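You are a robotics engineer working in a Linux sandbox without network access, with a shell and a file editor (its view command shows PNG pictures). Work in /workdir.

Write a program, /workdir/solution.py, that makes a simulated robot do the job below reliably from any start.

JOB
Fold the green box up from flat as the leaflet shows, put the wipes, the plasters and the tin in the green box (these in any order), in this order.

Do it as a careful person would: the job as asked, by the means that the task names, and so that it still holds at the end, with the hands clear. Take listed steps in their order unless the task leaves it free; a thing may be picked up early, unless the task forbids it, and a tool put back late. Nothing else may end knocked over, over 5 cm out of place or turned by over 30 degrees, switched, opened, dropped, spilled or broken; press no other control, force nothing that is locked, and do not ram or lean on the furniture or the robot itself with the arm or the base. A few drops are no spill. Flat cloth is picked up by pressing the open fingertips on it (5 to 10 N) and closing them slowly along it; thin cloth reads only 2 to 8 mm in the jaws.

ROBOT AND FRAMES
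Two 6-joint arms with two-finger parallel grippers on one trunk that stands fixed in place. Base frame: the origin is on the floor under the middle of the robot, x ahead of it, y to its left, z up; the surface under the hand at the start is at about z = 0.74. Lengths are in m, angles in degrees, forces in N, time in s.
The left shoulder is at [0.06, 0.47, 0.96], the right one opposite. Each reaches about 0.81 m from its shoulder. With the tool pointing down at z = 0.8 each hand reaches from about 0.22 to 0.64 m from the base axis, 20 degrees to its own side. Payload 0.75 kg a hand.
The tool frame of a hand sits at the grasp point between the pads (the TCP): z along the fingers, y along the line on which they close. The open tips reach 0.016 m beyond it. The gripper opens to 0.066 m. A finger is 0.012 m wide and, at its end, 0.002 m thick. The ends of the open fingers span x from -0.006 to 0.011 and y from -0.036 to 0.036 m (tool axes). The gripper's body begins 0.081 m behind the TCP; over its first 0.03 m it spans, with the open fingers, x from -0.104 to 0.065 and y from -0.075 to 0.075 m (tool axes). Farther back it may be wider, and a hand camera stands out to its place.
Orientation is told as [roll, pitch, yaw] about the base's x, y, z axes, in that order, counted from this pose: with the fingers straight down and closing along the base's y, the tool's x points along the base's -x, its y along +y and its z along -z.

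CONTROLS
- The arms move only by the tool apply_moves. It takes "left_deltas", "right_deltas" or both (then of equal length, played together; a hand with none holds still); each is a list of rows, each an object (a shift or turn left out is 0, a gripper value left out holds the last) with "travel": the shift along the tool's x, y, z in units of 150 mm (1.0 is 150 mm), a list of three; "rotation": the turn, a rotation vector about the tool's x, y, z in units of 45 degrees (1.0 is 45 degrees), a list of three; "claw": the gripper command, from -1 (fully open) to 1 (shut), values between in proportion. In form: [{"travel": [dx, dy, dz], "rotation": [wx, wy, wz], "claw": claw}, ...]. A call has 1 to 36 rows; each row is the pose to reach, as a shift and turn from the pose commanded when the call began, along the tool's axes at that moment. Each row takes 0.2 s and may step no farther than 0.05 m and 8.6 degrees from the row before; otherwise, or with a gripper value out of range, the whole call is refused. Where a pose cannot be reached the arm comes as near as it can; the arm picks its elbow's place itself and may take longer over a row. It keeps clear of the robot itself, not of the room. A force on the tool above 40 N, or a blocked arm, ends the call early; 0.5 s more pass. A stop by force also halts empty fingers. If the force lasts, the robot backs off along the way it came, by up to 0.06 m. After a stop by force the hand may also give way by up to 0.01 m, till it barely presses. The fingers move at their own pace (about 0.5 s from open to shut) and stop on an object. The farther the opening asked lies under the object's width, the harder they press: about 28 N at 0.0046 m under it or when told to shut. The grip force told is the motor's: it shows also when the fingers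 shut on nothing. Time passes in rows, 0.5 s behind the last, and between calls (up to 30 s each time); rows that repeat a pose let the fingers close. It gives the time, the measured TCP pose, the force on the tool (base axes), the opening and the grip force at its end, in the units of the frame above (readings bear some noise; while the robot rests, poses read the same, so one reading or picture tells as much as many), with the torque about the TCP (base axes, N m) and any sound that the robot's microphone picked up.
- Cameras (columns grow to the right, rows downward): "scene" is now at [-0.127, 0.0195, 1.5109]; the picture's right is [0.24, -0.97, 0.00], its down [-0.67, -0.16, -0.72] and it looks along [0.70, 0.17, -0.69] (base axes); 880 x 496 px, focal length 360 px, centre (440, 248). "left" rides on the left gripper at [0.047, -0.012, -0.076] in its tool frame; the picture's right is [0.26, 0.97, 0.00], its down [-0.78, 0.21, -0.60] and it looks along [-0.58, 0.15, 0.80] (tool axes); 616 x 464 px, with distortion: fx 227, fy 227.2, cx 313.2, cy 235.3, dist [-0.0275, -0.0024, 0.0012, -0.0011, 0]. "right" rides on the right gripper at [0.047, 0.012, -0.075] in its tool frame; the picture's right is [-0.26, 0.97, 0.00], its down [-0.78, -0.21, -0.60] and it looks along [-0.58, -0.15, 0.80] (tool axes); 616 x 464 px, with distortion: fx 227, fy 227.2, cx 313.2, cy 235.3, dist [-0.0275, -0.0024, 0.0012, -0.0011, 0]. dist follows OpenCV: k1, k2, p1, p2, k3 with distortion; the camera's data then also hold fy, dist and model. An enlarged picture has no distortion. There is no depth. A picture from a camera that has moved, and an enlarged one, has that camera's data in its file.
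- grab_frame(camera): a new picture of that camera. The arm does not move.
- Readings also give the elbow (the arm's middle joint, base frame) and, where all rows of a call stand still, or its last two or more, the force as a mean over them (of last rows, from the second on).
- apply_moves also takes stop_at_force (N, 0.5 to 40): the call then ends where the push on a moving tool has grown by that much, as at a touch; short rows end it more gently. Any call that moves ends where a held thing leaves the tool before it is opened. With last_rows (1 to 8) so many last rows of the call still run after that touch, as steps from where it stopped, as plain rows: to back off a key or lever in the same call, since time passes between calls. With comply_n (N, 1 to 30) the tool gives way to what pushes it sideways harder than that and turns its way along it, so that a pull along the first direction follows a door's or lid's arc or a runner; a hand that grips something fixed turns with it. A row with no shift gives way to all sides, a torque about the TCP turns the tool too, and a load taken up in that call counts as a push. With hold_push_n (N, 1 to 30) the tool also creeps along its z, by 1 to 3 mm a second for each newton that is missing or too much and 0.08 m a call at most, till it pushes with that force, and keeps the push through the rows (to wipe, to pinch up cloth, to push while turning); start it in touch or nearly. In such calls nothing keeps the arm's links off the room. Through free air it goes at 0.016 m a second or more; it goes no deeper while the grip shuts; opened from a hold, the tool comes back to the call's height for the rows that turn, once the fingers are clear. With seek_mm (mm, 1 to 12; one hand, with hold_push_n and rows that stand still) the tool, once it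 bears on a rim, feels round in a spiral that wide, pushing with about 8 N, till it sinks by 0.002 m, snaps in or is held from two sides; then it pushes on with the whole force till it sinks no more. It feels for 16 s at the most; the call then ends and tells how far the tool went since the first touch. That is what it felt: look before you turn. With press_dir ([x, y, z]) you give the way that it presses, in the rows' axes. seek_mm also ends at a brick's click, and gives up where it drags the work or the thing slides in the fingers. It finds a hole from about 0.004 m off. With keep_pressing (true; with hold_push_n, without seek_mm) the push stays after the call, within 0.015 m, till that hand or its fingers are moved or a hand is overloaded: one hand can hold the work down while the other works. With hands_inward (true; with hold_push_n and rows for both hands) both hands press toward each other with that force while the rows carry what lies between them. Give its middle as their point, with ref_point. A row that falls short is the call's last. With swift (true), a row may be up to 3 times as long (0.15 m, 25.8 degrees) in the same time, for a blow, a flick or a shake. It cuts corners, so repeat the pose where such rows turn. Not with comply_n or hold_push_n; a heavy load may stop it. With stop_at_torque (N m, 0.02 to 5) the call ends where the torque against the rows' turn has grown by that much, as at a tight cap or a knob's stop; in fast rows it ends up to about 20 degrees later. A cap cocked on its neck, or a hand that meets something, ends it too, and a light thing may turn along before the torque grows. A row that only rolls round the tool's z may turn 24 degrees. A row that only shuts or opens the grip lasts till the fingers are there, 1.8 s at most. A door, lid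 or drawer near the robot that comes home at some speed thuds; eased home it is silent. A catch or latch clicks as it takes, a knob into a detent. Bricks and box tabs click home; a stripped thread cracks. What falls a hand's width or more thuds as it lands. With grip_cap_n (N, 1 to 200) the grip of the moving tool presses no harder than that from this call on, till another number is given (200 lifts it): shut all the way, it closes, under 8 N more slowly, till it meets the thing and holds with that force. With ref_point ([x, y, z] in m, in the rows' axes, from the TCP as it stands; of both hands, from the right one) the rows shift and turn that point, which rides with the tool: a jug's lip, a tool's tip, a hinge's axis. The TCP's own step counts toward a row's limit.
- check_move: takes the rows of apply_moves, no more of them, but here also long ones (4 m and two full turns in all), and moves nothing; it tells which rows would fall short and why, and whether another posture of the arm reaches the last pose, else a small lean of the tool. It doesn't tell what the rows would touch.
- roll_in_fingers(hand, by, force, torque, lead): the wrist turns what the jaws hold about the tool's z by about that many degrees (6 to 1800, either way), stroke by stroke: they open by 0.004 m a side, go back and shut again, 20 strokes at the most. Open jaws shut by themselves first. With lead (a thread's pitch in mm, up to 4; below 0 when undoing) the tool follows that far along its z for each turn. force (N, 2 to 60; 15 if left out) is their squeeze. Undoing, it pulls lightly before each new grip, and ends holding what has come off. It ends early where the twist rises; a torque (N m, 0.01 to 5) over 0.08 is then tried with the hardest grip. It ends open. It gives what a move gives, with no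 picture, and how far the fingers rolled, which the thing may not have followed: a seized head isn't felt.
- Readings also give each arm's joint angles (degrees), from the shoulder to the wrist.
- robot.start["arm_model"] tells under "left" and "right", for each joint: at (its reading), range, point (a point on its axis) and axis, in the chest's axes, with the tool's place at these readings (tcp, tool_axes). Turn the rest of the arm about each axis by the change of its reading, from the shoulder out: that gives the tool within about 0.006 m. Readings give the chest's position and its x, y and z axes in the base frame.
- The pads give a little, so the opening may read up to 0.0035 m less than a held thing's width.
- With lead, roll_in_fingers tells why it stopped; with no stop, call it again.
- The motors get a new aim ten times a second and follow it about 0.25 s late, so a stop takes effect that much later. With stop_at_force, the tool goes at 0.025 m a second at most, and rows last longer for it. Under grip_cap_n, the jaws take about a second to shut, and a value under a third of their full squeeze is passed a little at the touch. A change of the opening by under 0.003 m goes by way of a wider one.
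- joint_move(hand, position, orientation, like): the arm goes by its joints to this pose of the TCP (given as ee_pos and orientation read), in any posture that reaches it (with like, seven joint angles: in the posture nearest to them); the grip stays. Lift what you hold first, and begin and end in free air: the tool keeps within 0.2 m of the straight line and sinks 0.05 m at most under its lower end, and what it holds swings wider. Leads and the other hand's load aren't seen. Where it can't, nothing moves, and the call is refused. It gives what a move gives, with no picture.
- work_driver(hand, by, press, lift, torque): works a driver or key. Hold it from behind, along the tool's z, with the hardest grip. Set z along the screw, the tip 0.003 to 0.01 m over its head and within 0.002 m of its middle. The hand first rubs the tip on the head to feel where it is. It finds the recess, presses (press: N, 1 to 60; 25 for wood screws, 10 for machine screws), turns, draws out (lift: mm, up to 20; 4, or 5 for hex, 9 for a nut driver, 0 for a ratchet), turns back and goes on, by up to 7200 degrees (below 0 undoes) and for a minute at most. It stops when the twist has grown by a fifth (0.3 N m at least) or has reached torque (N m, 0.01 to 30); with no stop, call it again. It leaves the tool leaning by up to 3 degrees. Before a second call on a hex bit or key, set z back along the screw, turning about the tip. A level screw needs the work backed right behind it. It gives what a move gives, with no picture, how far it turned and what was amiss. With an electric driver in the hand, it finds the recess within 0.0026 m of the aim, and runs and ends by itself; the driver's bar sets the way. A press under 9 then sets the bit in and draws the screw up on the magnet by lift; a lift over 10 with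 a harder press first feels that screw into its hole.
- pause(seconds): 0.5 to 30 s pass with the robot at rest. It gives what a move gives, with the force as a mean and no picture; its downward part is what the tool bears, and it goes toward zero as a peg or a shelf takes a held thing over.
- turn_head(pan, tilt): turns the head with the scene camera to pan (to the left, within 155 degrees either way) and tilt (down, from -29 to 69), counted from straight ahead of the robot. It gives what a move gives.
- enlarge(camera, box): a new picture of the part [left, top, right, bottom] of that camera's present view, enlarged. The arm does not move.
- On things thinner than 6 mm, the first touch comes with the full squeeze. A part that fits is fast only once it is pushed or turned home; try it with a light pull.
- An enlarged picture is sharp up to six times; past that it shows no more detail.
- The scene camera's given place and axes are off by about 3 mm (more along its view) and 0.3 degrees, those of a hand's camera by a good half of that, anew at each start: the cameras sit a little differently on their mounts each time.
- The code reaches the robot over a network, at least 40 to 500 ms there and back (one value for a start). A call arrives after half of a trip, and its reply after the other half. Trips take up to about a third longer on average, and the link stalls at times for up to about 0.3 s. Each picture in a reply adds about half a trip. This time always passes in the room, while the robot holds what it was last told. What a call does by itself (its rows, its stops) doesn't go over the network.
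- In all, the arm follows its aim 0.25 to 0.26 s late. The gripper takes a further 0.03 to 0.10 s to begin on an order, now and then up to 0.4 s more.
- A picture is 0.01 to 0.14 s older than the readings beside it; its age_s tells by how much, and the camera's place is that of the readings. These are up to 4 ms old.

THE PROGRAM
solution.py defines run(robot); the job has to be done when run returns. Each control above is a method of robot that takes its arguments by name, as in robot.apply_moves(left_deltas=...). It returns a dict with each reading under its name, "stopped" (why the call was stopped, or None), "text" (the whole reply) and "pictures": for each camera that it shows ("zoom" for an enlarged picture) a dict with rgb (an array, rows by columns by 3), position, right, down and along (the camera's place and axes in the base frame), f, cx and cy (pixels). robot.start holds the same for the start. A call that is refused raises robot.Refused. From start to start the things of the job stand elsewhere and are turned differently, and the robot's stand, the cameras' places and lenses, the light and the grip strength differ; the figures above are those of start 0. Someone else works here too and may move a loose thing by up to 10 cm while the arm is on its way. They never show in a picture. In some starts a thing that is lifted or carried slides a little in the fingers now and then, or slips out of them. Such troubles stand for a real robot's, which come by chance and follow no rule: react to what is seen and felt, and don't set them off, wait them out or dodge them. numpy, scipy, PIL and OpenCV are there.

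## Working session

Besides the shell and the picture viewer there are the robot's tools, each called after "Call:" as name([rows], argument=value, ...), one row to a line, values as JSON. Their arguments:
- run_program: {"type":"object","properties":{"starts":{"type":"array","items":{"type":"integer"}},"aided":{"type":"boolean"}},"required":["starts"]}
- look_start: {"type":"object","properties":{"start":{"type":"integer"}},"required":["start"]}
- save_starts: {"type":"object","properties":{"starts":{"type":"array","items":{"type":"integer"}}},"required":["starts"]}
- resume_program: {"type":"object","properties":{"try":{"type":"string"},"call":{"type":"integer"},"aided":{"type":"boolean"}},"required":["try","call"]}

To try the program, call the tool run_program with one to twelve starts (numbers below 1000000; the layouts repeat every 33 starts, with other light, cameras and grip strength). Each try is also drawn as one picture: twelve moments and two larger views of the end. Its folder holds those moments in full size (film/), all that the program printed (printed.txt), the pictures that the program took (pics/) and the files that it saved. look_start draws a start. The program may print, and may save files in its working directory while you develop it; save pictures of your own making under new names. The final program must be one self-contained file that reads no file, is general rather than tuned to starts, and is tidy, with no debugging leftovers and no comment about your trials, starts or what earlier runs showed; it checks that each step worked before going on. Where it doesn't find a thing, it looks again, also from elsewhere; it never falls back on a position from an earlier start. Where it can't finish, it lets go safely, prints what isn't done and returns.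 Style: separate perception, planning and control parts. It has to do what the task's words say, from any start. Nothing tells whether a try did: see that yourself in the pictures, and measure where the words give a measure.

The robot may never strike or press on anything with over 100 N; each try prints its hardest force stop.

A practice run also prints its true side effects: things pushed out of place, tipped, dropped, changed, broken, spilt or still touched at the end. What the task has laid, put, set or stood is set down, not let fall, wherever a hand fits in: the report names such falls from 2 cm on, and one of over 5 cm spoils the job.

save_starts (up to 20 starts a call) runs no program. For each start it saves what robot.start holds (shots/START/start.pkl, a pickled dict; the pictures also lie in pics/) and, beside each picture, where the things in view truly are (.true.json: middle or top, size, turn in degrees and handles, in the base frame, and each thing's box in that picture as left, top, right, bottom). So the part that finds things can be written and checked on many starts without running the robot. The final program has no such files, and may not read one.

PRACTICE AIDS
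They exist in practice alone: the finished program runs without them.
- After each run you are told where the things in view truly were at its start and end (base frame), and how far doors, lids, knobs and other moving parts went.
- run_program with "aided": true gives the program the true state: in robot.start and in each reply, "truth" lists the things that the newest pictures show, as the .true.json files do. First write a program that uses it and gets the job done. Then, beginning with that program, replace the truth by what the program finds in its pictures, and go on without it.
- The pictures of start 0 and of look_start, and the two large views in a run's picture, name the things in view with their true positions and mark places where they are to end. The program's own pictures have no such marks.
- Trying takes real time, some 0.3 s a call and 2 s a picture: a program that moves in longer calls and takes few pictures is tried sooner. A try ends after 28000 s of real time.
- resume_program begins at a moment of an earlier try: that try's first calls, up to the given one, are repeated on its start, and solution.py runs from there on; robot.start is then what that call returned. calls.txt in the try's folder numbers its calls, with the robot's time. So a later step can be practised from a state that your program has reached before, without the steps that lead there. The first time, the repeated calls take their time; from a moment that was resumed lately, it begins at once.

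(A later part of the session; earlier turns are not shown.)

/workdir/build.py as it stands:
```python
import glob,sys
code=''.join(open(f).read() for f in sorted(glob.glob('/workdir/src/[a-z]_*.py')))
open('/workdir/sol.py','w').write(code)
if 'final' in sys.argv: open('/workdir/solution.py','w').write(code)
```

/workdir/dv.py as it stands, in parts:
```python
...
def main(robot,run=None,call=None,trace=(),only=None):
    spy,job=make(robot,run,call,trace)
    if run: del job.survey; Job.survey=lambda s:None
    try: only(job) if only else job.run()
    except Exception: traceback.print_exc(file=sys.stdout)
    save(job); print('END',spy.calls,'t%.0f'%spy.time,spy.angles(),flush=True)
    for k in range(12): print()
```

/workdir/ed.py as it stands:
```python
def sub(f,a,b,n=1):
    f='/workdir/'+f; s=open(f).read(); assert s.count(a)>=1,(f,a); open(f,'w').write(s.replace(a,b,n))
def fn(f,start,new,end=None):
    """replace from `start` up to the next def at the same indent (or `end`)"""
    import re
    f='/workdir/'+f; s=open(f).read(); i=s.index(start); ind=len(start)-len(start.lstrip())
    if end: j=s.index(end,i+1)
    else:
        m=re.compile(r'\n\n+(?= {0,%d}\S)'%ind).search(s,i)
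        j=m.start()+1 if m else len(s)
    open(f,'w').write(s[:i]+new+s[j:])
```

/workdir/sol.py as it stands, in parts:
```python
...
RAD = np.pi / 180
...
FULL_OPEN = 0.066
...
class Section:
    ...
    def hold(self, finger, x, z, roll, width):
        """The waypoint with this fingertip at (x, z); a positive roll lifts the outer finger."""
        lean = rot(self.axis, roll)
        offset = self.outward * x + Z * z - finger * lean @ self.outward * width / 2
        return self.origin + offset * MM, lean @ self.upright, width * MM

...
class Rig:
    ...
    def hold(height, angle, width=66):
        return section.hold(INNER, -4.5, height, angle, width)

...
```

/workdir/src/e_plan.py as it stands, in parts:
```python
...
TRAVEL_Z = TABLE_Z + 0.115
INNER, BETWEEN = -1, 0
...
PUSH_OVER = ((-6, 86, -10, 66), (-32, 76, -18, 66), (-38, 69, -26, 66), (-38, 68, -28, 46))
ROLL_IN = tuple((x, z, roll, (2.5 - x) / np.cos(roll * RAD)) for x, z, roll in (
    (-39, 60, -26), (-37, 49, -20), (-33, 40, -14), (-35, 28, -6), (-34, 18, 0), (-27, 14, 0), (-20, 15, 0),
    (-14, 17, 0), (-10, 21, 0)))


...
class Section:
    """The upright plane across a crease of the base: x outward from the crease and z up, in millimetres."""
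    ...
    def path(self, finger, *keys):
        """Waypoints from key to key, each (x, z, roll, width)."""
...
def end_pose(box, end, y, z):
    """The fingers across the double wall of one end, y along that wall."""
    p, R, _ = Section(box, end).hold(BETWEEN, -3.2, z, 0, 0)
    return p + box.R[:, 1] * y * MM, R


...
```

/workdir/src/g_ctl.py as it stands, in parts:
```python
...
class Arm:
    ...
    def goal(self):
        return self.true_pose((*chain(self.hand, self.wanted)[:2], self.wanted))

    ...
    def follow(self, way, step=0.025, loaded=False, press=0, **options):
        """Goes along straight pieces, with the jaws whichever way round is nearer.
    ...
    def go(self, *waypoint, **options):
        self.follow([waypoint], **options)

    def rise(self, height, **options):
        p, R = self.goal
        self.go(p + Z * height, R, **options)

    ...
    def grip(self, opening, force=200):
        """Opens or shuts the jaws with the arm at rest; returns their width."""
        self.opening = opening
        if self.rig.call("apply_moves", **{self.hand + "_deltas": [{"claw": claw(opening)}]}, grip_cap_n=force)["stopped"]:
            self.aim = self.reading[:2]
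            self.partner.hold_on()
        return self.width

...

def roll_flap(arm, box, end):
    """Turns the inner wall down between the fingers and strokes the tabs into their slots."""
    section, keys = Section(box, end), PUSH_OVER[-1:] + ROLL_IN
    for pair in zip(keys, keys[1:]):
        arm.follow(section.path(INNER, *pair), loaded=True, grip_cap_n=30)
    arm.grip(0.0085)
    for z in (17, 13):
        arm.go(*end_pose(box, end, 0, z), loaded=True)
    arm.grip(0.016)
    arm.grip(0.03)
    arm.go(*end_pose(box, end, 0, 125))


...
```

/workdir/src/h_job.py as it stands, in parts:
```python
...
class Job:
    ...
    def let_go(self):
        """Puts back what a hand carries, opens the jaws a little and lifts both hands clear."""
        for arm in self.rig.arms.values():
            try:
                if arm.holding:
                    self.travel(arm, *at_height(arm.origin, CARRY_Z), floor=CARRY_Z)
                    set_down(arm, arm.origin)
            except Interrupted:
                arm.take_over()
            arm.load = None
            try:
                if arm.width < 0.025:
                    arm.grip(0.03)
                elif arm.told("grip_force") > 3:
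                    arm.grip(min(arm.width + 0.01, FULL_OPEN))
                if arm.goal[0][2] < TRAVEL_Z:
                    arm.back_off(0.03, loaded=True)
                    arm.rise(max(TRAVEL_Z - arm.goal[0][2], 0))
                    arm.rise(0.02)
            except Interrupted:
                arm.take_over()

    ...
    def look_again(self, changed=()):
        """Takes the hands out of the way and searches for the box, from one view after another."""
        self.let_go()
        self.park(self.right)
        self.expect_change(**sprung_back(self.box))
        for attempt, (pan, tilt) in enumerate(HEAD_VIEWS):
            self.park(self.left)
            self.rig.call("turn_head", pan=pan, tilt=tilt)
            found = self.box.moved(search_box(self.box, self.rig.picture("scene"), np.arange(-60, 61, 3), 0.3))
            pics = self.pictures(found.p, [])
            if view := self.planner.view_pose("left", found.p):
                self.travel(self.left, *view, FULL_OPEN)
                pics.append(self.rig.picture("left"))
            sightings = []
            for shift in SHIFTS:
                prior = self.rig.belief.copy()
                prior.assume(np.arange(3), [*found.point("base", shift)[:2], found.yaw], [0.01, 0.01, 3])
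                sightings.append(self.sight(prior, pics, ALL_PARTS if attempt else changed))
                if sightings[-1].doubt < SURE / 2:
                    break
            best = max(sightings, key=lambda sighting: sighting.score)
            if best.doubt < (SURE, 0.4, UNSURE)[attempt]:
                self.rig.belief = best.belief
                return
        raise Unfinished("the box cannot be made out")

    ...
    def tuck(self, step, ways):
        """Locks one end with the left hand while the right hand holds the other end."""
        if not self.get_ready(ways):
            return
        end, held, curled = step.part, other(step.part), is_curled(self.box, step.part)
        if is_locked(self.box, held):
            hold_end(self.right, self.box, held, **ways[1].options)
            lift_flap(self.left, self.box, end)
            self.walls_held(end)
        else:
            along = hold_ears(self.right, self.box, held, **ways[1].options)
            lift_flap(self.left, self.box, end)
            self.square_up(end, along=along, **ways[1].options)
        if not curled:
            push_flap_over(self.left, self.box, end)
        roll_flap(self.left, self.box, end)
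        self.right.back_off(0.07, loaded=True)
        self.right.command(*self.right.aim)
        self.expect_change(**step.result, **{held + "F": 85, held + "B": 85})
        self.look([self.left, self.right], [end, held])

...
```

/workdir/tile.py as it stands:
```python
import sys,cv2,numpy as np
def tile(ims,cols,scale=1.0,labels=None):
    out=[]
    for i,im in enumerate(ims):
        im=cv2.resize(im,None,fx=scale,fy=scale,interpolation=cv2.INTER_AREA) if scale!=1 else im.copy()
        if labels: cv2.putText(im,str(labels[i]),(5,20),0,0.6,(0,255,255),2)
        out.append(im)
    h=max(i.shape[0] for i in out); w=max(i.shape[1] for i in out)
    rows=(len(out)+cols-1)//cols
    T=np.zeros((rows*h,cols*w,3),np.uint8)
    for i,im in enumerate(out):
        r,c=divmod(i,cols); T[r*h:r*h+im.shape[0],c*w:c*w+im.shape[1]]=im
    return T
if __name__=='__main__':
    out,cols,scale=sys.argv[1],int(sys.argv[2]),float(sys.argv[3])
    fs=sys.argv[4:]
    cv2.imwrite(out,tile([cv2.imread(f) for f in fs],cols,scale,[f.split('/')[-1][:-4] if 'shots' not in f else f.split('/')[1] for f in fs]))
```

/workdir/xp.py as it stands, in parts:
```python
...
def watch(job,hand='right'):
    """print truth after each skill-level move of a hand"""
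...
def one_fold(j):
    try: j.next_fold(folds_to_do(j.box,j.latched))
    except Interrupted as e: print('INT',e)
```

Call:
resume_program(try="078_start25", call=368, aided=true)

```text
start 25: the program ran to its end; ended at 591 s after 51 calls; force stops 0; side effects: none; picture: runs/080_start25/film.png
truly, at the start (base frame, m): green box middle [0.339, 0.281, 0.741], turned -53.0 degrees; wipes middle [0.507, -0.059, 0.762], turned -50.0 degrees; green box inside top [0.343, 0.283, 0.743], turned -53.0 degrees; plasters middle [0.565, -0.004, 0.759], turned -46.0 degrees; tin middle [0.622, 0.051, 0.761], turned -46.0 degrees; green box right front ear middle [0.341, 0.129, 0.741], turned to 0.0 degrees (shut 90.0, open 0.0); green box right inner wall middle [0.454, 0.127, 0.741], turned to 0.0 degrees (shut 90.0, open 0.0); green box right wall top middle [0.435, 0.152, 0.741], turned to 0.0 degrees (shut 90.0, open 0.0); small bamboo board middle [0.568, 0.0, 0.743], turned -46.0 degrees; green box right outer wall middle [0.415, 0.178, 0.741], turned to 0.0 degrees (shut 90.0, open 0.0); green box front wall middle [0.267, 0.226, 0.741], turned to 0.0 degrees (shut 90.0, open 0.0); green box back wall middle [0.412, 0.335, 0.741], turned to 0.0 degrees (shut 90.0, open 0.0); green box left back ear middle [0.338, 0.432, 0.741], turned to 0.0 degrees (shut 90.0, open 0.0); green box right back ear middle [0.484, 0.236, 0.741], turned to 0.0 degrees (shut 90.0, open 0.0); green box left outer wall middle [0.263, 0.383, 0.741], turned to 0.0 degrees (shut 90.0, open 0.0); green box left wall top middle [0.244, 0.409, 0.741], turned to 0.0 degrees (shut 90.0, open 0.0)
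truly, at the end (base frame, m): green box middle [0.403, 0.161, 0.741], turned -101.0 degrees; wipes middle [0.507, -0.059, 0.762], turned -50.0 degrees; green box inside top [0.407, 0.16, 0.743], turned -101.0 degrees; plasters middle [0.565, -0.004, 0.759], turned -46.0 degrees; tin middle [0.622, 0.051, 0.761], turned -46.0 degrees; green box right inner wall middle [0.371, -0.001, 0.806], turned to 1.1 degrees (shut 90.0, open 0.0); green box left inner wall middle [0.424, 0.269, 0.803], turned to 68.6 degrees (shut 90.0, open 0.0); green box right wall top middle [0.376, 0.021, 0.784], turned to 1.0 degrees (shut 90.0, open 0.0); green box left wall top middle [0.43, 0.295, 0.789], turned to 40.0 degrees (shut 90.0, open 0.0); green box right back ear middle [0.424, 0.054, 0.774], turned to 76.3 degrees (shut 90.0, open 0.0); green box right front ear middle [0.343, 0.07, 0.774], turned to 77.6 degrees (shut 90.0, open 0.0); green box right outer wall middle [0.38, 0.044, 0.761], turned to 43.1 degrees (shut 90.0, open 0.0); green box left back ear middle [0.463, 0.252, 0.774], turned to 77.1 degrees (shut 90.0, open 0.0); green box left front ear middle [0.382, 0.268, 0.774], turned to 77.5 degrees (shut 90.0, open 0.0); green box left outer wall middle [0.426, 0.276, 0.764], turned to 49.3 degrees (shut 90.0, open 0.0); green box back wall middle [0.469, 0.148, 0.77], turned to 78.1 degrees (shut 90.0, open 0.0)
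truly, parts that move: green box right front ear turns from 90 (shut) to 0 (open) degrees: 0 at the start, 0 to 98 on the way, 77.6 at the end; green box right inner wall turns from 90 (shut) to 0 (open) degrees: 0 at the start, 0 to 1.2 on the way, 1.1 at the end; green box right wall top turns from 90 (shut) to 0 (open) degrees: 0 at the start, 0 to 1.1 on the way, 1 at the end; green box right outer wall turns from 90 (shut) to 0 (open) degrees: 0 at the start, 0 to 43.7 on the way, 43.1 at the end; green box front wall turns from 90 (shut) to 0 (open) degrees: 0 at the start, 0 to 92.3 on the way, 89.4 at the end; green box back wall turns from 90 (shut) to 0 (open) degrees: 0 at the start, 0 to 91.7 on the way, 78.1 at the end; green box left back ear turns from 90 (shut) to 0 (open) degrees: 0 at the start, 0 to 91.7 on the way, 77.1 at the end; green box right back ear turns from 90 (shut) to 0 (open) degrees: 0 at the start, 0 to 98.6 on the way, 76.3 at the end
77 RB76 Lo50 Lt40 Li64 Ro43
 . 371 r w26.7 g0 F-3,-4,1
   see 374 slr s390 d0.06 err 4.2 -2.2 0.0 
 . 376 r w62.2 g0 F-2,-4,1
 . 377 r w62.2 g0 F3,4,-2
 . 378 r w62.2 g0 F3,4,-1
 . 379 r w62.0 g0 F-1,0,1 F77? LF77 B78 RB77
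 . 380 r w61.4 g0 F-2,-4,8 F77 RF77 B78? LB78 Lo48
 . 381 r w60.9 g0 F-5,-7,12 RF79 RB78 Lo47
 . 382 r w60.7 g0 F-2,-5,12 F76 RF83 RB82
 . 383 r w60.5 g0 F-4,-4,14 RF88 LB77 RB88
 . 384 r w60.9 g0 F-3,-4,14 RF93 RB93
 . 385 l w66.1 g0 F0,-0,2 RF94 Lo39 Li66
 . 386 l w45.5 g1 F1,1,-1 (401,162,-100) F76? LF88 B79 LB88 RB94 Lo85 Li64
   386 lift_flap w61 x-6 z58 (goal -7 56) F13/3 (401,162,-100) F76? LF88 RF94 B79 LB88 RB94 Lo85 Lt40 Li64 Ro43
 . 387 r w60.5 g0 F-0,-0,18 B80 RB93
 . 388 r w54.5 g0 F-2,-4,17 RF95 B82 RB94
 . 389 r w49.5 g0 F0,0,18 LF89 RF96 B84 LB89 RB96
 . 390 r w44.4 g0 F1,3,17 RF98 B87 RB97
   see 393 slr s312 d0.15 RB err 3.4 -2.4 -0.1 F+10
   393 walls [86.6 87.4] w44 x-8 z53 (goal -8 51) F17/-3 (401,162,-100) F76? LF89 RF98 B87 LB89 RB97 Lo85 Lt40 Li64 Ro43
 . 394 r w40.0 g0 F2,3,16 (401,161,-100) B89 RB98
   see 397 slr s335 d0.11 RB err 3.7 -2.0 -0.4 F+13
   397 walls [89.8 89.2] w40 x-9 z51 (goal -8 50) F16/-3 (401,161,-100) F76? LF89 RF98 B89 LB89 RB98 Lo85 Lt40 Li64 Ro43
 . 398 l w46.0 g0 F-2,1,2 RF97 RB97
 . 399 l w42.2 g1 F-2,2,2 Lo86 Lt44 Li71
 . 400 l w36.5 g0 F-2,2,2 Lt49 Li81
 . 401 l w36.5 g1 F-2,2,2 Lt53 Li88
 . 402 l w36.5 g1 F-2,2,3 Lo87 Lt55 Li93
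 . 403 l w29.6 g1 F1,-0,2 Lo88 Lt59 Li98
 . 404 l w26.4 g0 F1,-2,-1 LF90 Lo89 Lt60 Li102
 . 405 l w15.0 g1 F3,-1,-3 LB90 Lo90 Lt62 Li110
 . 406 l w13.2 g1 F2,-2,2 Li112
 . 407 l w8.7 g7 F0,-1,-0 Lt63 Li116
 . 408 l w8.7 g21 F-5,2,8 (402,161,-101)
  !! stop 409 stopped in row 1 (left hand): the held thing left the tool; the commanded pose is now the measured one r[ 2.  8. 19.]
 . 409 l w12.8 g1 F-0,-1,1 RF98 B88 RB98 Li112
 . 410 r w42.1 g0 F0,1,8 (402,160,-101) Li116
 . 411 l w9.2 g2 F-2,2,2 (403,160,-101) RB99
 . 412 l w16.3 g0 F0,-0,1 RF97 RB98 Lt61 Li109
 . 413 l w30.3 g1 F1,-1,1 LB89 Lo89 Lt58 Li103
 . 414 l w30.1 g0 F0,-1,-2 (403,161,-101) F89 LF86 RF96 LB85 Lo89? Lt40 Li69
   414 roll_flap w42 x-8 z51 (goal -8 50) F9/-1 (403,161,-101) F89 LF86 RF96 B88 LB85 RB98 Lo89? Lt40 Li69 Ro43
 . 415 r w42.2 g0 F3,5,-0 F89? LF78 RF78 B78 LB77 RB76 Lo49
   see 419 slr s387 d0.13 RB err 3.9 -1.3 -0.5 F-11 LF+17 LB+12 RB+7 Lo-3
   see 419 slr s431 d0.07 err 4.3 -1.2 -0.5 F-13 Lo-3
END 419 t590 (403,161,-101) F89? LF78 RF78 B78 LB77 RB76 Lo49 Lt40 Li69 Ro43
```

```bash
cd /workdir && cat > e1.py <<'EOF'
from ed import *
G='src/g_ctl.py'; J='src/h_job.py'; P='src/e_plan.py'
sub(P,'''ROLL_IN = tuple((x, z, roll, (2.5 - x) / np.cos(roll * RAD)) for x, z, roll in (
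    (-39, 60, -26), (-37, 49, -20), (-33, 40, -14), (-35, 28, -6), (-34, 18, 0), (-27, 14, 0), (-20, 15, 0),
    (-14, 17, 0), (-10, 21, 0)))
''','''ROLL_IN, ROLL_CURLED = (tuple((x, z, roll, (2.5 - x) / np.cos(roll * RAD)) for x, z, roll in keys) for keys in (
    ((-39, 60, -26), (-37, 49, -20), (-33, 40, -14), (-35, 28, -6), (-34, 18, 0), (-27, 14, 0), (-20, 15, 0),
     (-14, 17, 0), (-10, 21, 0)),
    ((-20, 69, -30), (-16, 64, -28), (-13.8, 58, -18), (-11.3, 51, -6), (-7.9, 44, 2), (-7.9, 30, 2))))
''')
fn(G,'def roll_flap(','''def roll_flap(arm, box, end, keys):
    """Turns the inner wall down between the fingers and strokes the tabs into their slots."""
    section, keys = Section(box, end), PUSH_OVER[-1:] + keys
    for pair in zip(keys, keys[1:]):
        arm.follow(section.path(INNER, *pair), loaded=True, grip_cap_n=30)
    if arm.opening > 0.0117:
        arm.grip(0.0085)
    for z in (17, 13):
        arm.go(*end_pose(box, end, 0, z), loaded=True)
    for opening in (0.016, 0.03, FULL_OPEN):
        arm.grip(opening)
    arm.go(*end_pose(box, end, 0, 125))
''')
sub(J,'roll_flap(self.left, self.box, end)','roll_flap(self.left, self.box, end, ROLL_CURLED if curled else ROLL_IN)')
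sub(J,'np.arange(-60, 61, 3), 0.3)','np.arange(-60, 61, 3), 0.6)')
sub(J,'''                    arm.rise(max(TRAVEL_Z - arm.goal[0][2], 0))
''','''                    arm.grip(FULL_OPEN)
                    arm.rise(max(TRAVEL_Z - arm.goal[0][2], 0))
''')
EOF
python3 e1.py && python3 build.py
```

```text
(no output)
```

Call:
resume_program(try="078_start25", call=368, aided=true)

```text
start 25: the program ran to its end; ended at 587 s after 48 calls; force stops 0; side effects: none; picture: runs/081_start25/film.png
truly, at the start (base frame, m): green box middle [0.339, 0.281, 0.741], turned -53.0 degrees; wipes middle [0.507, -0.059, 0.762], turned -50.0 degrees; green box inside top [0.343, 0.283, 0.743], turned -53.0 degrees; plasters middle [0.565, -0.004, 0.759], turned -46.0 degrees; tin middle [0.622, 0.051, 0.761], turned -46.0 degrees; green box right front ear middle [0.341, 0.129, 0.741], turned to 0.0 degrees (shut 90.0, open 0.0); green box right inner wall middle [0.454, 0.127, 0.741], turned to 0.0 degrees (shut 90.0, open 0.0); green box right wall top middle [0.435, 0.152, 0.741], turned to 0.0 degrees (shut 90.0, open 0.0); small bamboo board middle [0.568, 0.0, 0.743], turned -46.0 degrees; green box right outer wall middle [0.415, 0.178, 0.741], turned to 0.0 degrees (shut 90.0, open 0.0); green box front wall middle [0.267, 0.226, 0.741], turned to 0.0 degrees (shut 90.0, open 0.0); green box back wall middle [0.412, 0.335, 0.741], turned to 0.0 degrees (shut 90.0, open 0.0); green box left back ear middle [0.338, 0.432, 0.741], turned to 0.0 degrees (shut 90.0, open 0.0); green box right back ear middle [0.484, 0.236, 0.741], turned to 0.0 degrees (shut 90.0, open 0.0); green box left outer wall middle [0.263, 0.383, 0.741], turned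 to 0.0 degrees (shut 90.0, open 0.0); green box left wall top middle [0.244, 0.409, 0.741], turned to 0.0 degrees (shut 90.0, open 0.0)
truly, at the end (base frame, m): green box middle [0.402, 0.165, 0.741], turned -100.0 degrees; wipes middle [0.507, -0.059, 0.762], turned -50.0 degrees; green box inside top [0.406, 0.165, 0.743], turned -100.0 degrees; plasters middle [0.565, -0.004, 0.759], turned -46.0 degrees; tin middle [0.622, 0.051, 0.761], turned -46.0 degrees; green box right inner wall middle [0.373, 0.002, 0.806], turned to 1.1 degrees (shut 90.0, open 0.0); green box left inner wall middle [0.421, 0.274, 0.805], turned to 64.8 degrees (shut 90.0, open 0.0); green box right wall top middle [0.377, 0.024, 0.784], turned to 1.0 degrees (shut 90.0, open 0.0); green box left wall top middle [0.426, 0.299, 0.789], turned to 40.0 degrees (shut 90.0, open 0.0); green box right back ear middle [0.425, 0.058, 0.774], turned to 76.3 degrees (shut 90.0, open 0.0); green box right front ear middle [0.343, 0.073, 0.774], turned to 77.5 degrees (shut 90.0, open 0.0); green box right outer wall middle [0.381, 0.047, 0.761], turned to 43.0 degrees (shut 90.0, open 0.0); green box left back ear middle [0.46, 0.257, 0.774], turned to 77.1 degrees (shut 90.0, open 0.0); green box left front ear middle [0.379, 0.272, 0.774], turned to 77.5 degrees (shut 90.0, open 0.0); green box left outer wall middle [0.423, 0.281, 0.764], turned to 49.4 degrees (shut 90.0, open 0.0); green box back wall middle [0.469, 0.153, 0.77], turned to 78.1 degrees (shut 90.0, open 0.0)
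truly, parts that move: green box right front ear turns from 90 (shut) to 0 (open) degrees: 0 at the start, 0 to 99.6 on the way, 77.5 at the end; green box right inner wall turns from 90 (shut) to 0 (open) degrees: 0 at the start, 0 to 1.1 on the way, 1.1 at the end; green box right wall top turns from 90 (shut) to 0 (open) degrees: 0 at the start, 0 to 1.1 on the way, 1 at the end; green box right outer wall turns from 90 (shut) to 0 (open) degrees: 0 at the start, 0 to 43.4 on the way, 43 at the end; green box front wall turns from 90 (shut) to 0 (open) degrees: 0 at the start, 0 to 90.2 on the way, 89.2 at the end; green box back wall turns from 90 (shut) to 0 (open) degrees: 0 at the start, 0 to 88.7 on the way, 78.1 at the end; green box left back ear turns from 90 (shut) to 0 (open) degrees: 0 at the start, 0 to 89.9 on the way, 77.1 at the end; green box right back ear turns from 90 (shut) to 0 (open) degrees: 0 at the start, 0 to 98.5 on the way, 76.3 at the end
.  -0.1]
 . 370 l w30.6 g0 F0,0,0 (400,162,-100) F77 LF78 RF78 B78? LB77 RB76 Lo50 Lt40 Li64 Ro43
 . 371 r w27.2 g0 F-3,-4,-1
   see 374 slr s389 d0.06 err 4.2 -2.3 0.0 
 . 376 r w62.1 g0 F-2,-3,1
 . 377 r w62.1 g0 F3,4,-1 F77? B78
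 . 378 r w62.1 g0 F4,5,-1
 . 379 r w61.8 g0 F-3,-4,3 F77 LF77 RF77 B78? LB78 RB77 Lo48
 . 380 r w61.0 g0 F-1,-3,10 RB76
 . 381 r w61.0 g0 F-5,-7,12 RF78 RB77 Lo47
 . 382 r w60.7 g0 F-3,-6,13 RF84 LB77 RB83
 . 383 r w60.5 g0 F-4,-5,15 RF89 RB88
 . 384 r w60.8 g0 F-3,-4,14 F76 RF94 RB92
 . 385 l w66.1 g0 F0,-0,2 RB93 Lo40 Lt42 Li70
 . 386 l w46.0 g0 F0,2,-2 F76? LF88 RF95 B79 LB88 Lo84 Lt40 Li64
   386 lift_flap w61 x-6 z58 (goal -7 56) F14/2 (400,162,-100) F76? LF88 RF95 B79 LB88 RB93 Lo84 Lt40 Li64 Ro43
 . 387 r w60.3 g0 F1,1,17 (401,162,-100) B80 RB94
 . 388 r w54.6 g0 F-3,-3,18 RF96 B82
 . 389 r w49.3 g0 F-0,0,18 LF89 RF97 B84 LB89 RB95
 . 390 r w44.0 g0 F2,2,18 RF98 B86 RB96
   see 393 slr s331 d0.11 err 3.3 -2.5 -0.1 F+10
   393 walls [86.8 87.1] w44 x-8 z52 (goal -8 51) F18/-3 (401,162,-100) F76? LF89 RF98 B86 LB89 RB96 Lo84 Lt40 Li64 Ro43
 . 394 r w39.6 g0 F1,2,18 (401,161,-100) B89 RB97
   see 397 slr s331 d0.12 RB err 3.6 -2.0 -0.3 F+13
   397 walls [89.7 89.1] w40 x-9 z51 (goal -8 50) F18/-2 (401,161,-100) F76? LF89 RF98 B89 LB89 RB97 Lo84 Lt40 Li64 Ro43
 . 398 l w26.0 g1 F2,0,-2 (401,161,-100 T2) F90 RF100 B89? RB98 Lo86
 . 399 l w22.3 g0 F-0,2,-2 (401,161,-100) RF98 RB97 Lo85
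 . 400 l w17.4 g1 F0,0,-0 Lo88 Lt45 Li69
 . 401 l w14.7 g4 F-1,2,4 Lt56 Li86
  !! stop 402 stopped in row 2 (left hand): the held thing left the tool; the commanded pose is now the measured one r[ 2.  9. 19.]
 . 402 l w12.6 g4 F0,0,1 F90? LF90 RF99 B88 LB90 RB98 Lo89 Lt61 Li105
 . 403 r w41.3 g0 F-1,1,11 Lo90 Li111
 . 404 l w11.5 g3 F1,-0,-1 Lt60 Li110
 . 405 l w11.2 g3 F0,1,4 (402,161,-100) Lt65
 . 406 l w11.1 g2 F2,1,2 Li112
 . 407 l w11.0 g2 F0,0,3 Li113
 . 408 l w16.4 g0 F1,-1,2 RF98 Lo89 Lt63 Li107
 . 409 l w30.4 g1 F1,-2,1 LF89 LB89 Lo88 Lt59 Li100
 . 410 l w66.1 g0 F0,-1,-0 Lo86 Lt52 Li89
 . 411 l w66.1 g0 F1,0,-1 (402,165,-100) F89 LF86 RF93 LB85 RB92 Lo86? Lt40 Li65
   411 roll_flap w41 x-8 z51 (goal -8 50) F10/1 (402,165,-100) F89 LF86 RF93 B88 LB85 RB92 Lo86? Lt40 Li65 Ro43
 . 412 r w42.2 g0 F3,5,-1 F89? LF78 RF78 B78 LB77 RB76 Lo49
   see 416 slr s364 d0.14 RB err 3.9 -1.2 -0.4 F-13 LF+15 LB+9 RB+8
   see 416 slr s421 d0.07 err 3.9 -1.6 -0.3 F-13
END 416 t586 (402,165,-100) F89? LF78 RF78 B78 LB77 RB76 Lo49 Lt40 Li65 Ro43
```

```bash
cd /workdir; cat > solution.py <<'EOF'
import sys; sys.path.insert(0,'/workdir')
import dv,xp,sol
from sol import *
def roll_flap(arm, box, end, keys):
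    section, keys = Section(box, end), PUSH_OVER[-1:] + ROLL_IN
    for pair in zip(keys, keys[1:]):
        arm.follow(section.path(INNER, *pair), loaded=True, grip_cap_n=30)
    for roll,cap,press in ((8,8,14),(8,16,24),(0,5,12),(-5,12,20)):
        print('variant',roll,cap,press)
        w=9.6+30*abs(np.sin(roll*RAD))
        x=-8.3 if roll>=0 else 1.4-w
        arm.go(*section.hold(INNER,x,28,roll,w)[:2],loaded=True)
        arm.grip(0,cap)
        for z in (26,23): arm.go(*section.hold(INNER,x,z,roll,w)[:2],press=press)
        arm.grip(0.016)
        if arm.rig.clicks: break
        arm.go(*section.hold(INNER,-12,28,0,15)[:2],loaded=True)
    for opening in (0.03, FULL_OPEN): arm.grip(opening)
    arm.go(*end_pose(box, end, 0, 125))
sol.roll_flap=roll_flap
def go(j): xp.watch(j); xp.one_fold(j)
def run(robot): dv.main(robot,'078_start25',368,only=go,trace=('tuck',))
EOF
```

```text
(no output)
```

Call:
resume_program(try="078_start25", call=368, aided=true)

```text
start 25: the program ran to its end; ended at 612 s after 70 calls; force stops 0; side effects: none; picture: runs/082_start25/film.png
truly, at the start (base frame, m): green box middle [0.339, 0.281, 0.741], turned -53.0 degrees; wipes middle [0.507, -0.059, 0.762], turned -50.0 degrees; green box inside top [0.343, 0.283, 0.743], turned -53.0 degrees; plasters middle [0.565, -0.004, 0.759], turned -46.0 degrees; tin middle [0.622, 0.051, 0.761], turned -46.0 degrees; green box right front ear middle [0.341, 0.129, 0.741], turned to 0.0 degrees (shut 90.0, open 0.0); green box right inner wall middle [0.454, 0.127, 0.741], turned to 0.0 degrees (shut 90.0, open 0.0); green box right wall top middle [0.435, 0.152, 0.741], turned to 0.0 degrees (shut 90.0, open 0.0); small bamboo board middle [0.568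, 0.0, 0.743], turned -46.0 degrees; green box right outer wall middle [0.415, 0.178, 0.741], turned to 0.0 degrees (shut 90.0, open 0.0); green box front wall middle [0.267, 0.226, 0.741], turned to 0.0 degrees (shut 90.0, open 0.0); green box back wall middle [0.412, 0.335, 0.741], turned to 0.0 degrees (shut 90.0, open 0.0); green box left back ear middle [0.338, 0.432, 0.741], turned to 0.0 degrees (shut 90.0, open 0.0); green box right back ear middle [0.484, 0.236, 0.741], turned to 0.0 degrees (shut 90.0, open 0.0); green box left outer wall middle [0.263, 0.383, 0.741], turned to 0.0 degrees (shut 90.0, open 0.0); green box left wall top middle [0.244, 0.409, 0.741], turned to 0.0 degrees (shut 90.0, open 0.0)
truly, at the end (base frame, m): green box middle [0.401, 0.161, 0.741], turned -100.0 degrees; wipes middle [0.507, -0.059, 0.762], turned -50.0 degrees; green box inside top [0.405, 0.16, 0.743], turned -100.0 degrees; plasters middle [0.565, -0.004, 0.759], turned -46.0 degrees; tin middle [0.622, 0.051, 0.761], turned -46.0 degrees; green box left inner wall middle [0.42, 0.267, 0.802], turned to 71.1 degrees (shut 90.0, open 0.0); green box right inner wall middle [0.372, -0.003, 0.805], turned to 1.1 degrees (shut 90.0, open 0.0); green box right wall top middle [0.376, 0.019, 0.783], turned to 1.0 degrees (shut 90.0, open 0.0); green box left wall top middle [0.424, 0.294, 0.789], turned to 40.0 degrees (shut 90.0, open 0.0); green box right front ear middle [0.342, 0.069, 0.774], turned to 77.6 degrees (shut 90.0, open 0.0); green box right back ear middle [0.424, 0.054, 0.774], turned to 76.3 degrees (shut 90.0, open 0.0); green box right outer wall middle [0.38, 0.043, 0.761], turned to 42.4 degrees (shut 90.0, open 0.0); green box left back ear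 middle [0.459, 0.253, 0.774], turned to 77.2 degrees (shut 90.0, open 0.0); green box left front ear middle [0.377, 0.267, 0.774], turned to 77.5 degrees (shut 90.0, open 0.0); green box left outer wall middle [0.421, 0.276, 0.764], turned to 50.0 degrees (shut 90.0, open 0.0); green box back wall middle [0.467, 0.149, 0.77], turned to 78.1 degrees (shut 90.0, open 0.0)
truly, parts that move: green box right front ear turns from 90 (shut) to 0 (open) degrees: 0 at the start, 0 to 100.9 on the way, 77.6 at the end; green box right inner wall turns from 90 (shut) to 0 (open) degrees: 0 at the start, 0 to 1.1 on the way, 1.1 at the end; green box right wall top turns from 90 (shut) to 0 (open) degrees: 0 at the start, 0 to 1.1 on the way, 1 at the end; green box right outer wall turns from 90 (shut) to 0 (open) degrees: 0 at the start, 0 to 43.4 on the way, 42.4 at the end; green box front wall turns from 90 (shut) to 0 (open) degrees: 0 at the start, 0 to 90.7 on the way, 90.7 at the end; green box back wall turns from 90 (shut) to 0 (open) degrees: 0 at the start, 0 to 89 on the way, 78.1 at the end; green box left back ear turns from 90 (shut) to 0 (open) degrees: 0 at the start, 0 to 90 on the way, 77.2 at the end; green box right back ear turns from 90 (shut) to 0 (open) degrees: 0 at the start, 0 to 99.7 on the way, 76.3 at the end
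 393 slr s320 d0.14 err 3.5 -2.5 -0.1 F+10
   393 walls [86.7 87.1] w44 x-9 z53 (goal -8 51) F17/-4 (401,162,-100) F76? LF89 RF97 B86 LB89 RB96 Lo85 Lt40 Li64 Ro42
 . 394 r w42.9 g0 F0,3,14 (401,161,-100) RF99 B87 RB98
   see 397 slr s328 d0.12 RB err 3.7 -1.9 -0.4 F+13
   397 walls [89.7 88.8] w43 x-10 z53 (goal -8 50) F14/-3 (401,161,-100) F76? LF89 RF98 B88 LB89 RB97 Lo85 Lt40 Li64 Ro42
 . 398 l w46.1 g1 F-2,2,1 RF98 B88 RB96 Lo84
 . 399 l w41.9 g1 F-1,2,1 Lo86 Lt45 Li71
 . 400 l w36.6 g1 F-2,2,2 Lo85 Lt49 Li82
 . 401 l w36.6 g1 F-2,1,3 Lo86 Lt52 Li89
 . 402 l w36.6 g1 F-2,2,2 Lo87 Lt55 Li94
 . 403 l w33.0 g1 F-1,0,1 RF97 Lo88 Lt58 Li98
 . 404 l w26.0 g0 F4,-3,-2 LF90 RF98 Lo89 Lt59 Li102
 . 405 l w16.6 g0 F2,-2,-1 (402,161,-100) LB90 RB97 Lo90 Lt62 Li109
 . 406 l w13.0 g2 F2,-2,-3 RF99 RB98 Li112
variant 8 8 14
 . 407 l w13.1 g2 F-3,1,-0 (402,161,-100 T2) RF101 B89 RB100 Li114
 . 408 l w9.7 g8 F-1,0,-0 Lt63 Li117
 . 409 l w10.0 g10 F2,-1,6 (400,161,-100) RF99 RB97
 . 410 l w10.0 g10 F-1,1,11 RF98
 . 411 l w16.3 g0 F1,-2,2 RF99 Lt62 Li114
 . 412 l w16.4 g1 F2,-1,-2 (401,161,-100) RF100 RB98 Lo89 Lt59 Li110
variant 8 16 24
 . 413 l w16.4 g1 F-2,0,1 Lo90 Li111
 . 414 l w9.0 g16 F-2,0,-0 RB99 Lt61 Li119
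 . 415 l w9.8 g15 F-0,1,18 (400,161,-100) RF99 RB97 Li118
 . 416 l w9.8 g15 F-1,-1,17 Lt62
 . 417 l w15.7 g0 F0,-1,1 F91 B89? RB98 Lt63 Li116
 . 418 l w16.3 g1 F2,-2,-2 (401,161,-100 T2) F91? RF101 B89 RB100 Lt58 Li111
variant 0 5 12
 . 419 l w15.9 g1 F2,-3,-2
 . 420 l w8.5 g12 F3,-3,0 Lt61 Li119
 . 421 l w8.4 g12 F2,-0,6 (400,161,-100) RF99 RB98
 . 422 l w8.4 g12 F-2,1,12
 . 423 l w15.9 g0 F2,-2,2 Lt60 Li114
 . 424 l w16.1 g2 F0,-1,-3 Lo89 Lt58 Li111
variant -5 12 20
 . 425 l w16.1 g2 F3,-3,-2 Li110
 . 426 l w9.1 g12 F1,-1,0 Lo90 Lt60 Li119
 . 427 l w9.5 g12 F2,-2,13 Lt61
 . 428 l w9.5 g13 F1,-3,14 Li118
 . 429 l w16.7 g1 F1,-3,2 F91 B89? Lt62 Li114
 . 430 l w13.5 g1 F-1,0,-3 (401,161,-100) F91? RF100 B89 RB99 Lt58 Li115
 . 431 l w30.8 g1 F-1,0,-2 RF99 LB89 RB98 Lo88 Lt53 Li102
 . 432 l w65.6 g0 F0,-2,-1 LF89 Lo84 Lt48 Li88
 . 433 l w65.6 g0 F0,-1,-3 F91 LF88 LB86 Lo84? Lt40 Li71
   433 roll_flap w40 x-9 z51 (goal -8 50) F17/-1 (401,161,-100) F91 LF88 RF99 B89 LB86 RB98 Lo84? Lt40 Li71 Ro42
 . 434 r w42.3 g0 F3,4,-1 F91? LF78 RF78 B78 LB77 RB76 Lo50
   see 438 slr s346 d0.12 RB err 3.6 -1.6 -0.3 F-14 LF+8 LB+9 RB+8
   see 438 slr s388 d0.08 err 3.9 -1.9 -0.2 F-14 LB+5
END 438 t611 (401,161,-100) F91? LF78 RF78 B78 LB77 RB76 Lo50 Lt40 Li71 Ro42
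```

```bash
cd /workdir; ls; wc -l src/*.py; cat stub.py; cat build.py
```

```text
__pycache__
build.py
cm.pkl
ctl.py
deck.pkl
dev.py
dv.py
e1.py
ed.py
err.pkl
ex3.py
ex4.py
ex5.py
ex6.py
g1.py
kin.py
lib.py
lk.py
off.py
old
pics
pr.sh
runs
shots
sol.py
solution.py
src
start0
stub.py
summ.py
t1.py
t2.py
t3.py
t4.py
t5.py
t6.py
th.py
tile.py
top.py
tv.py
v
vis.py
xp.py
   256 src/a_geo.py
   252 src/b_see.py
   129 src/c_find.py
    69 src/d_goods.py
   518 src/e_plan.py
   520 src/g_ctl.py
   453 src/h_job.py
  2197 total
import sys; sys.path.insert(0,'/workdir')
import dv,sol
def run(robot): dv.main(robot)
import glob,sys
code=''.join(open(f).read() for f in sorted(glob.glob('/workdir/src/[a-z]_*.py')))
open('/workdir/sol.py','w').write(code)
if 'final' in sys.argv: open('/workdir/solution.py','w').write(code)
```

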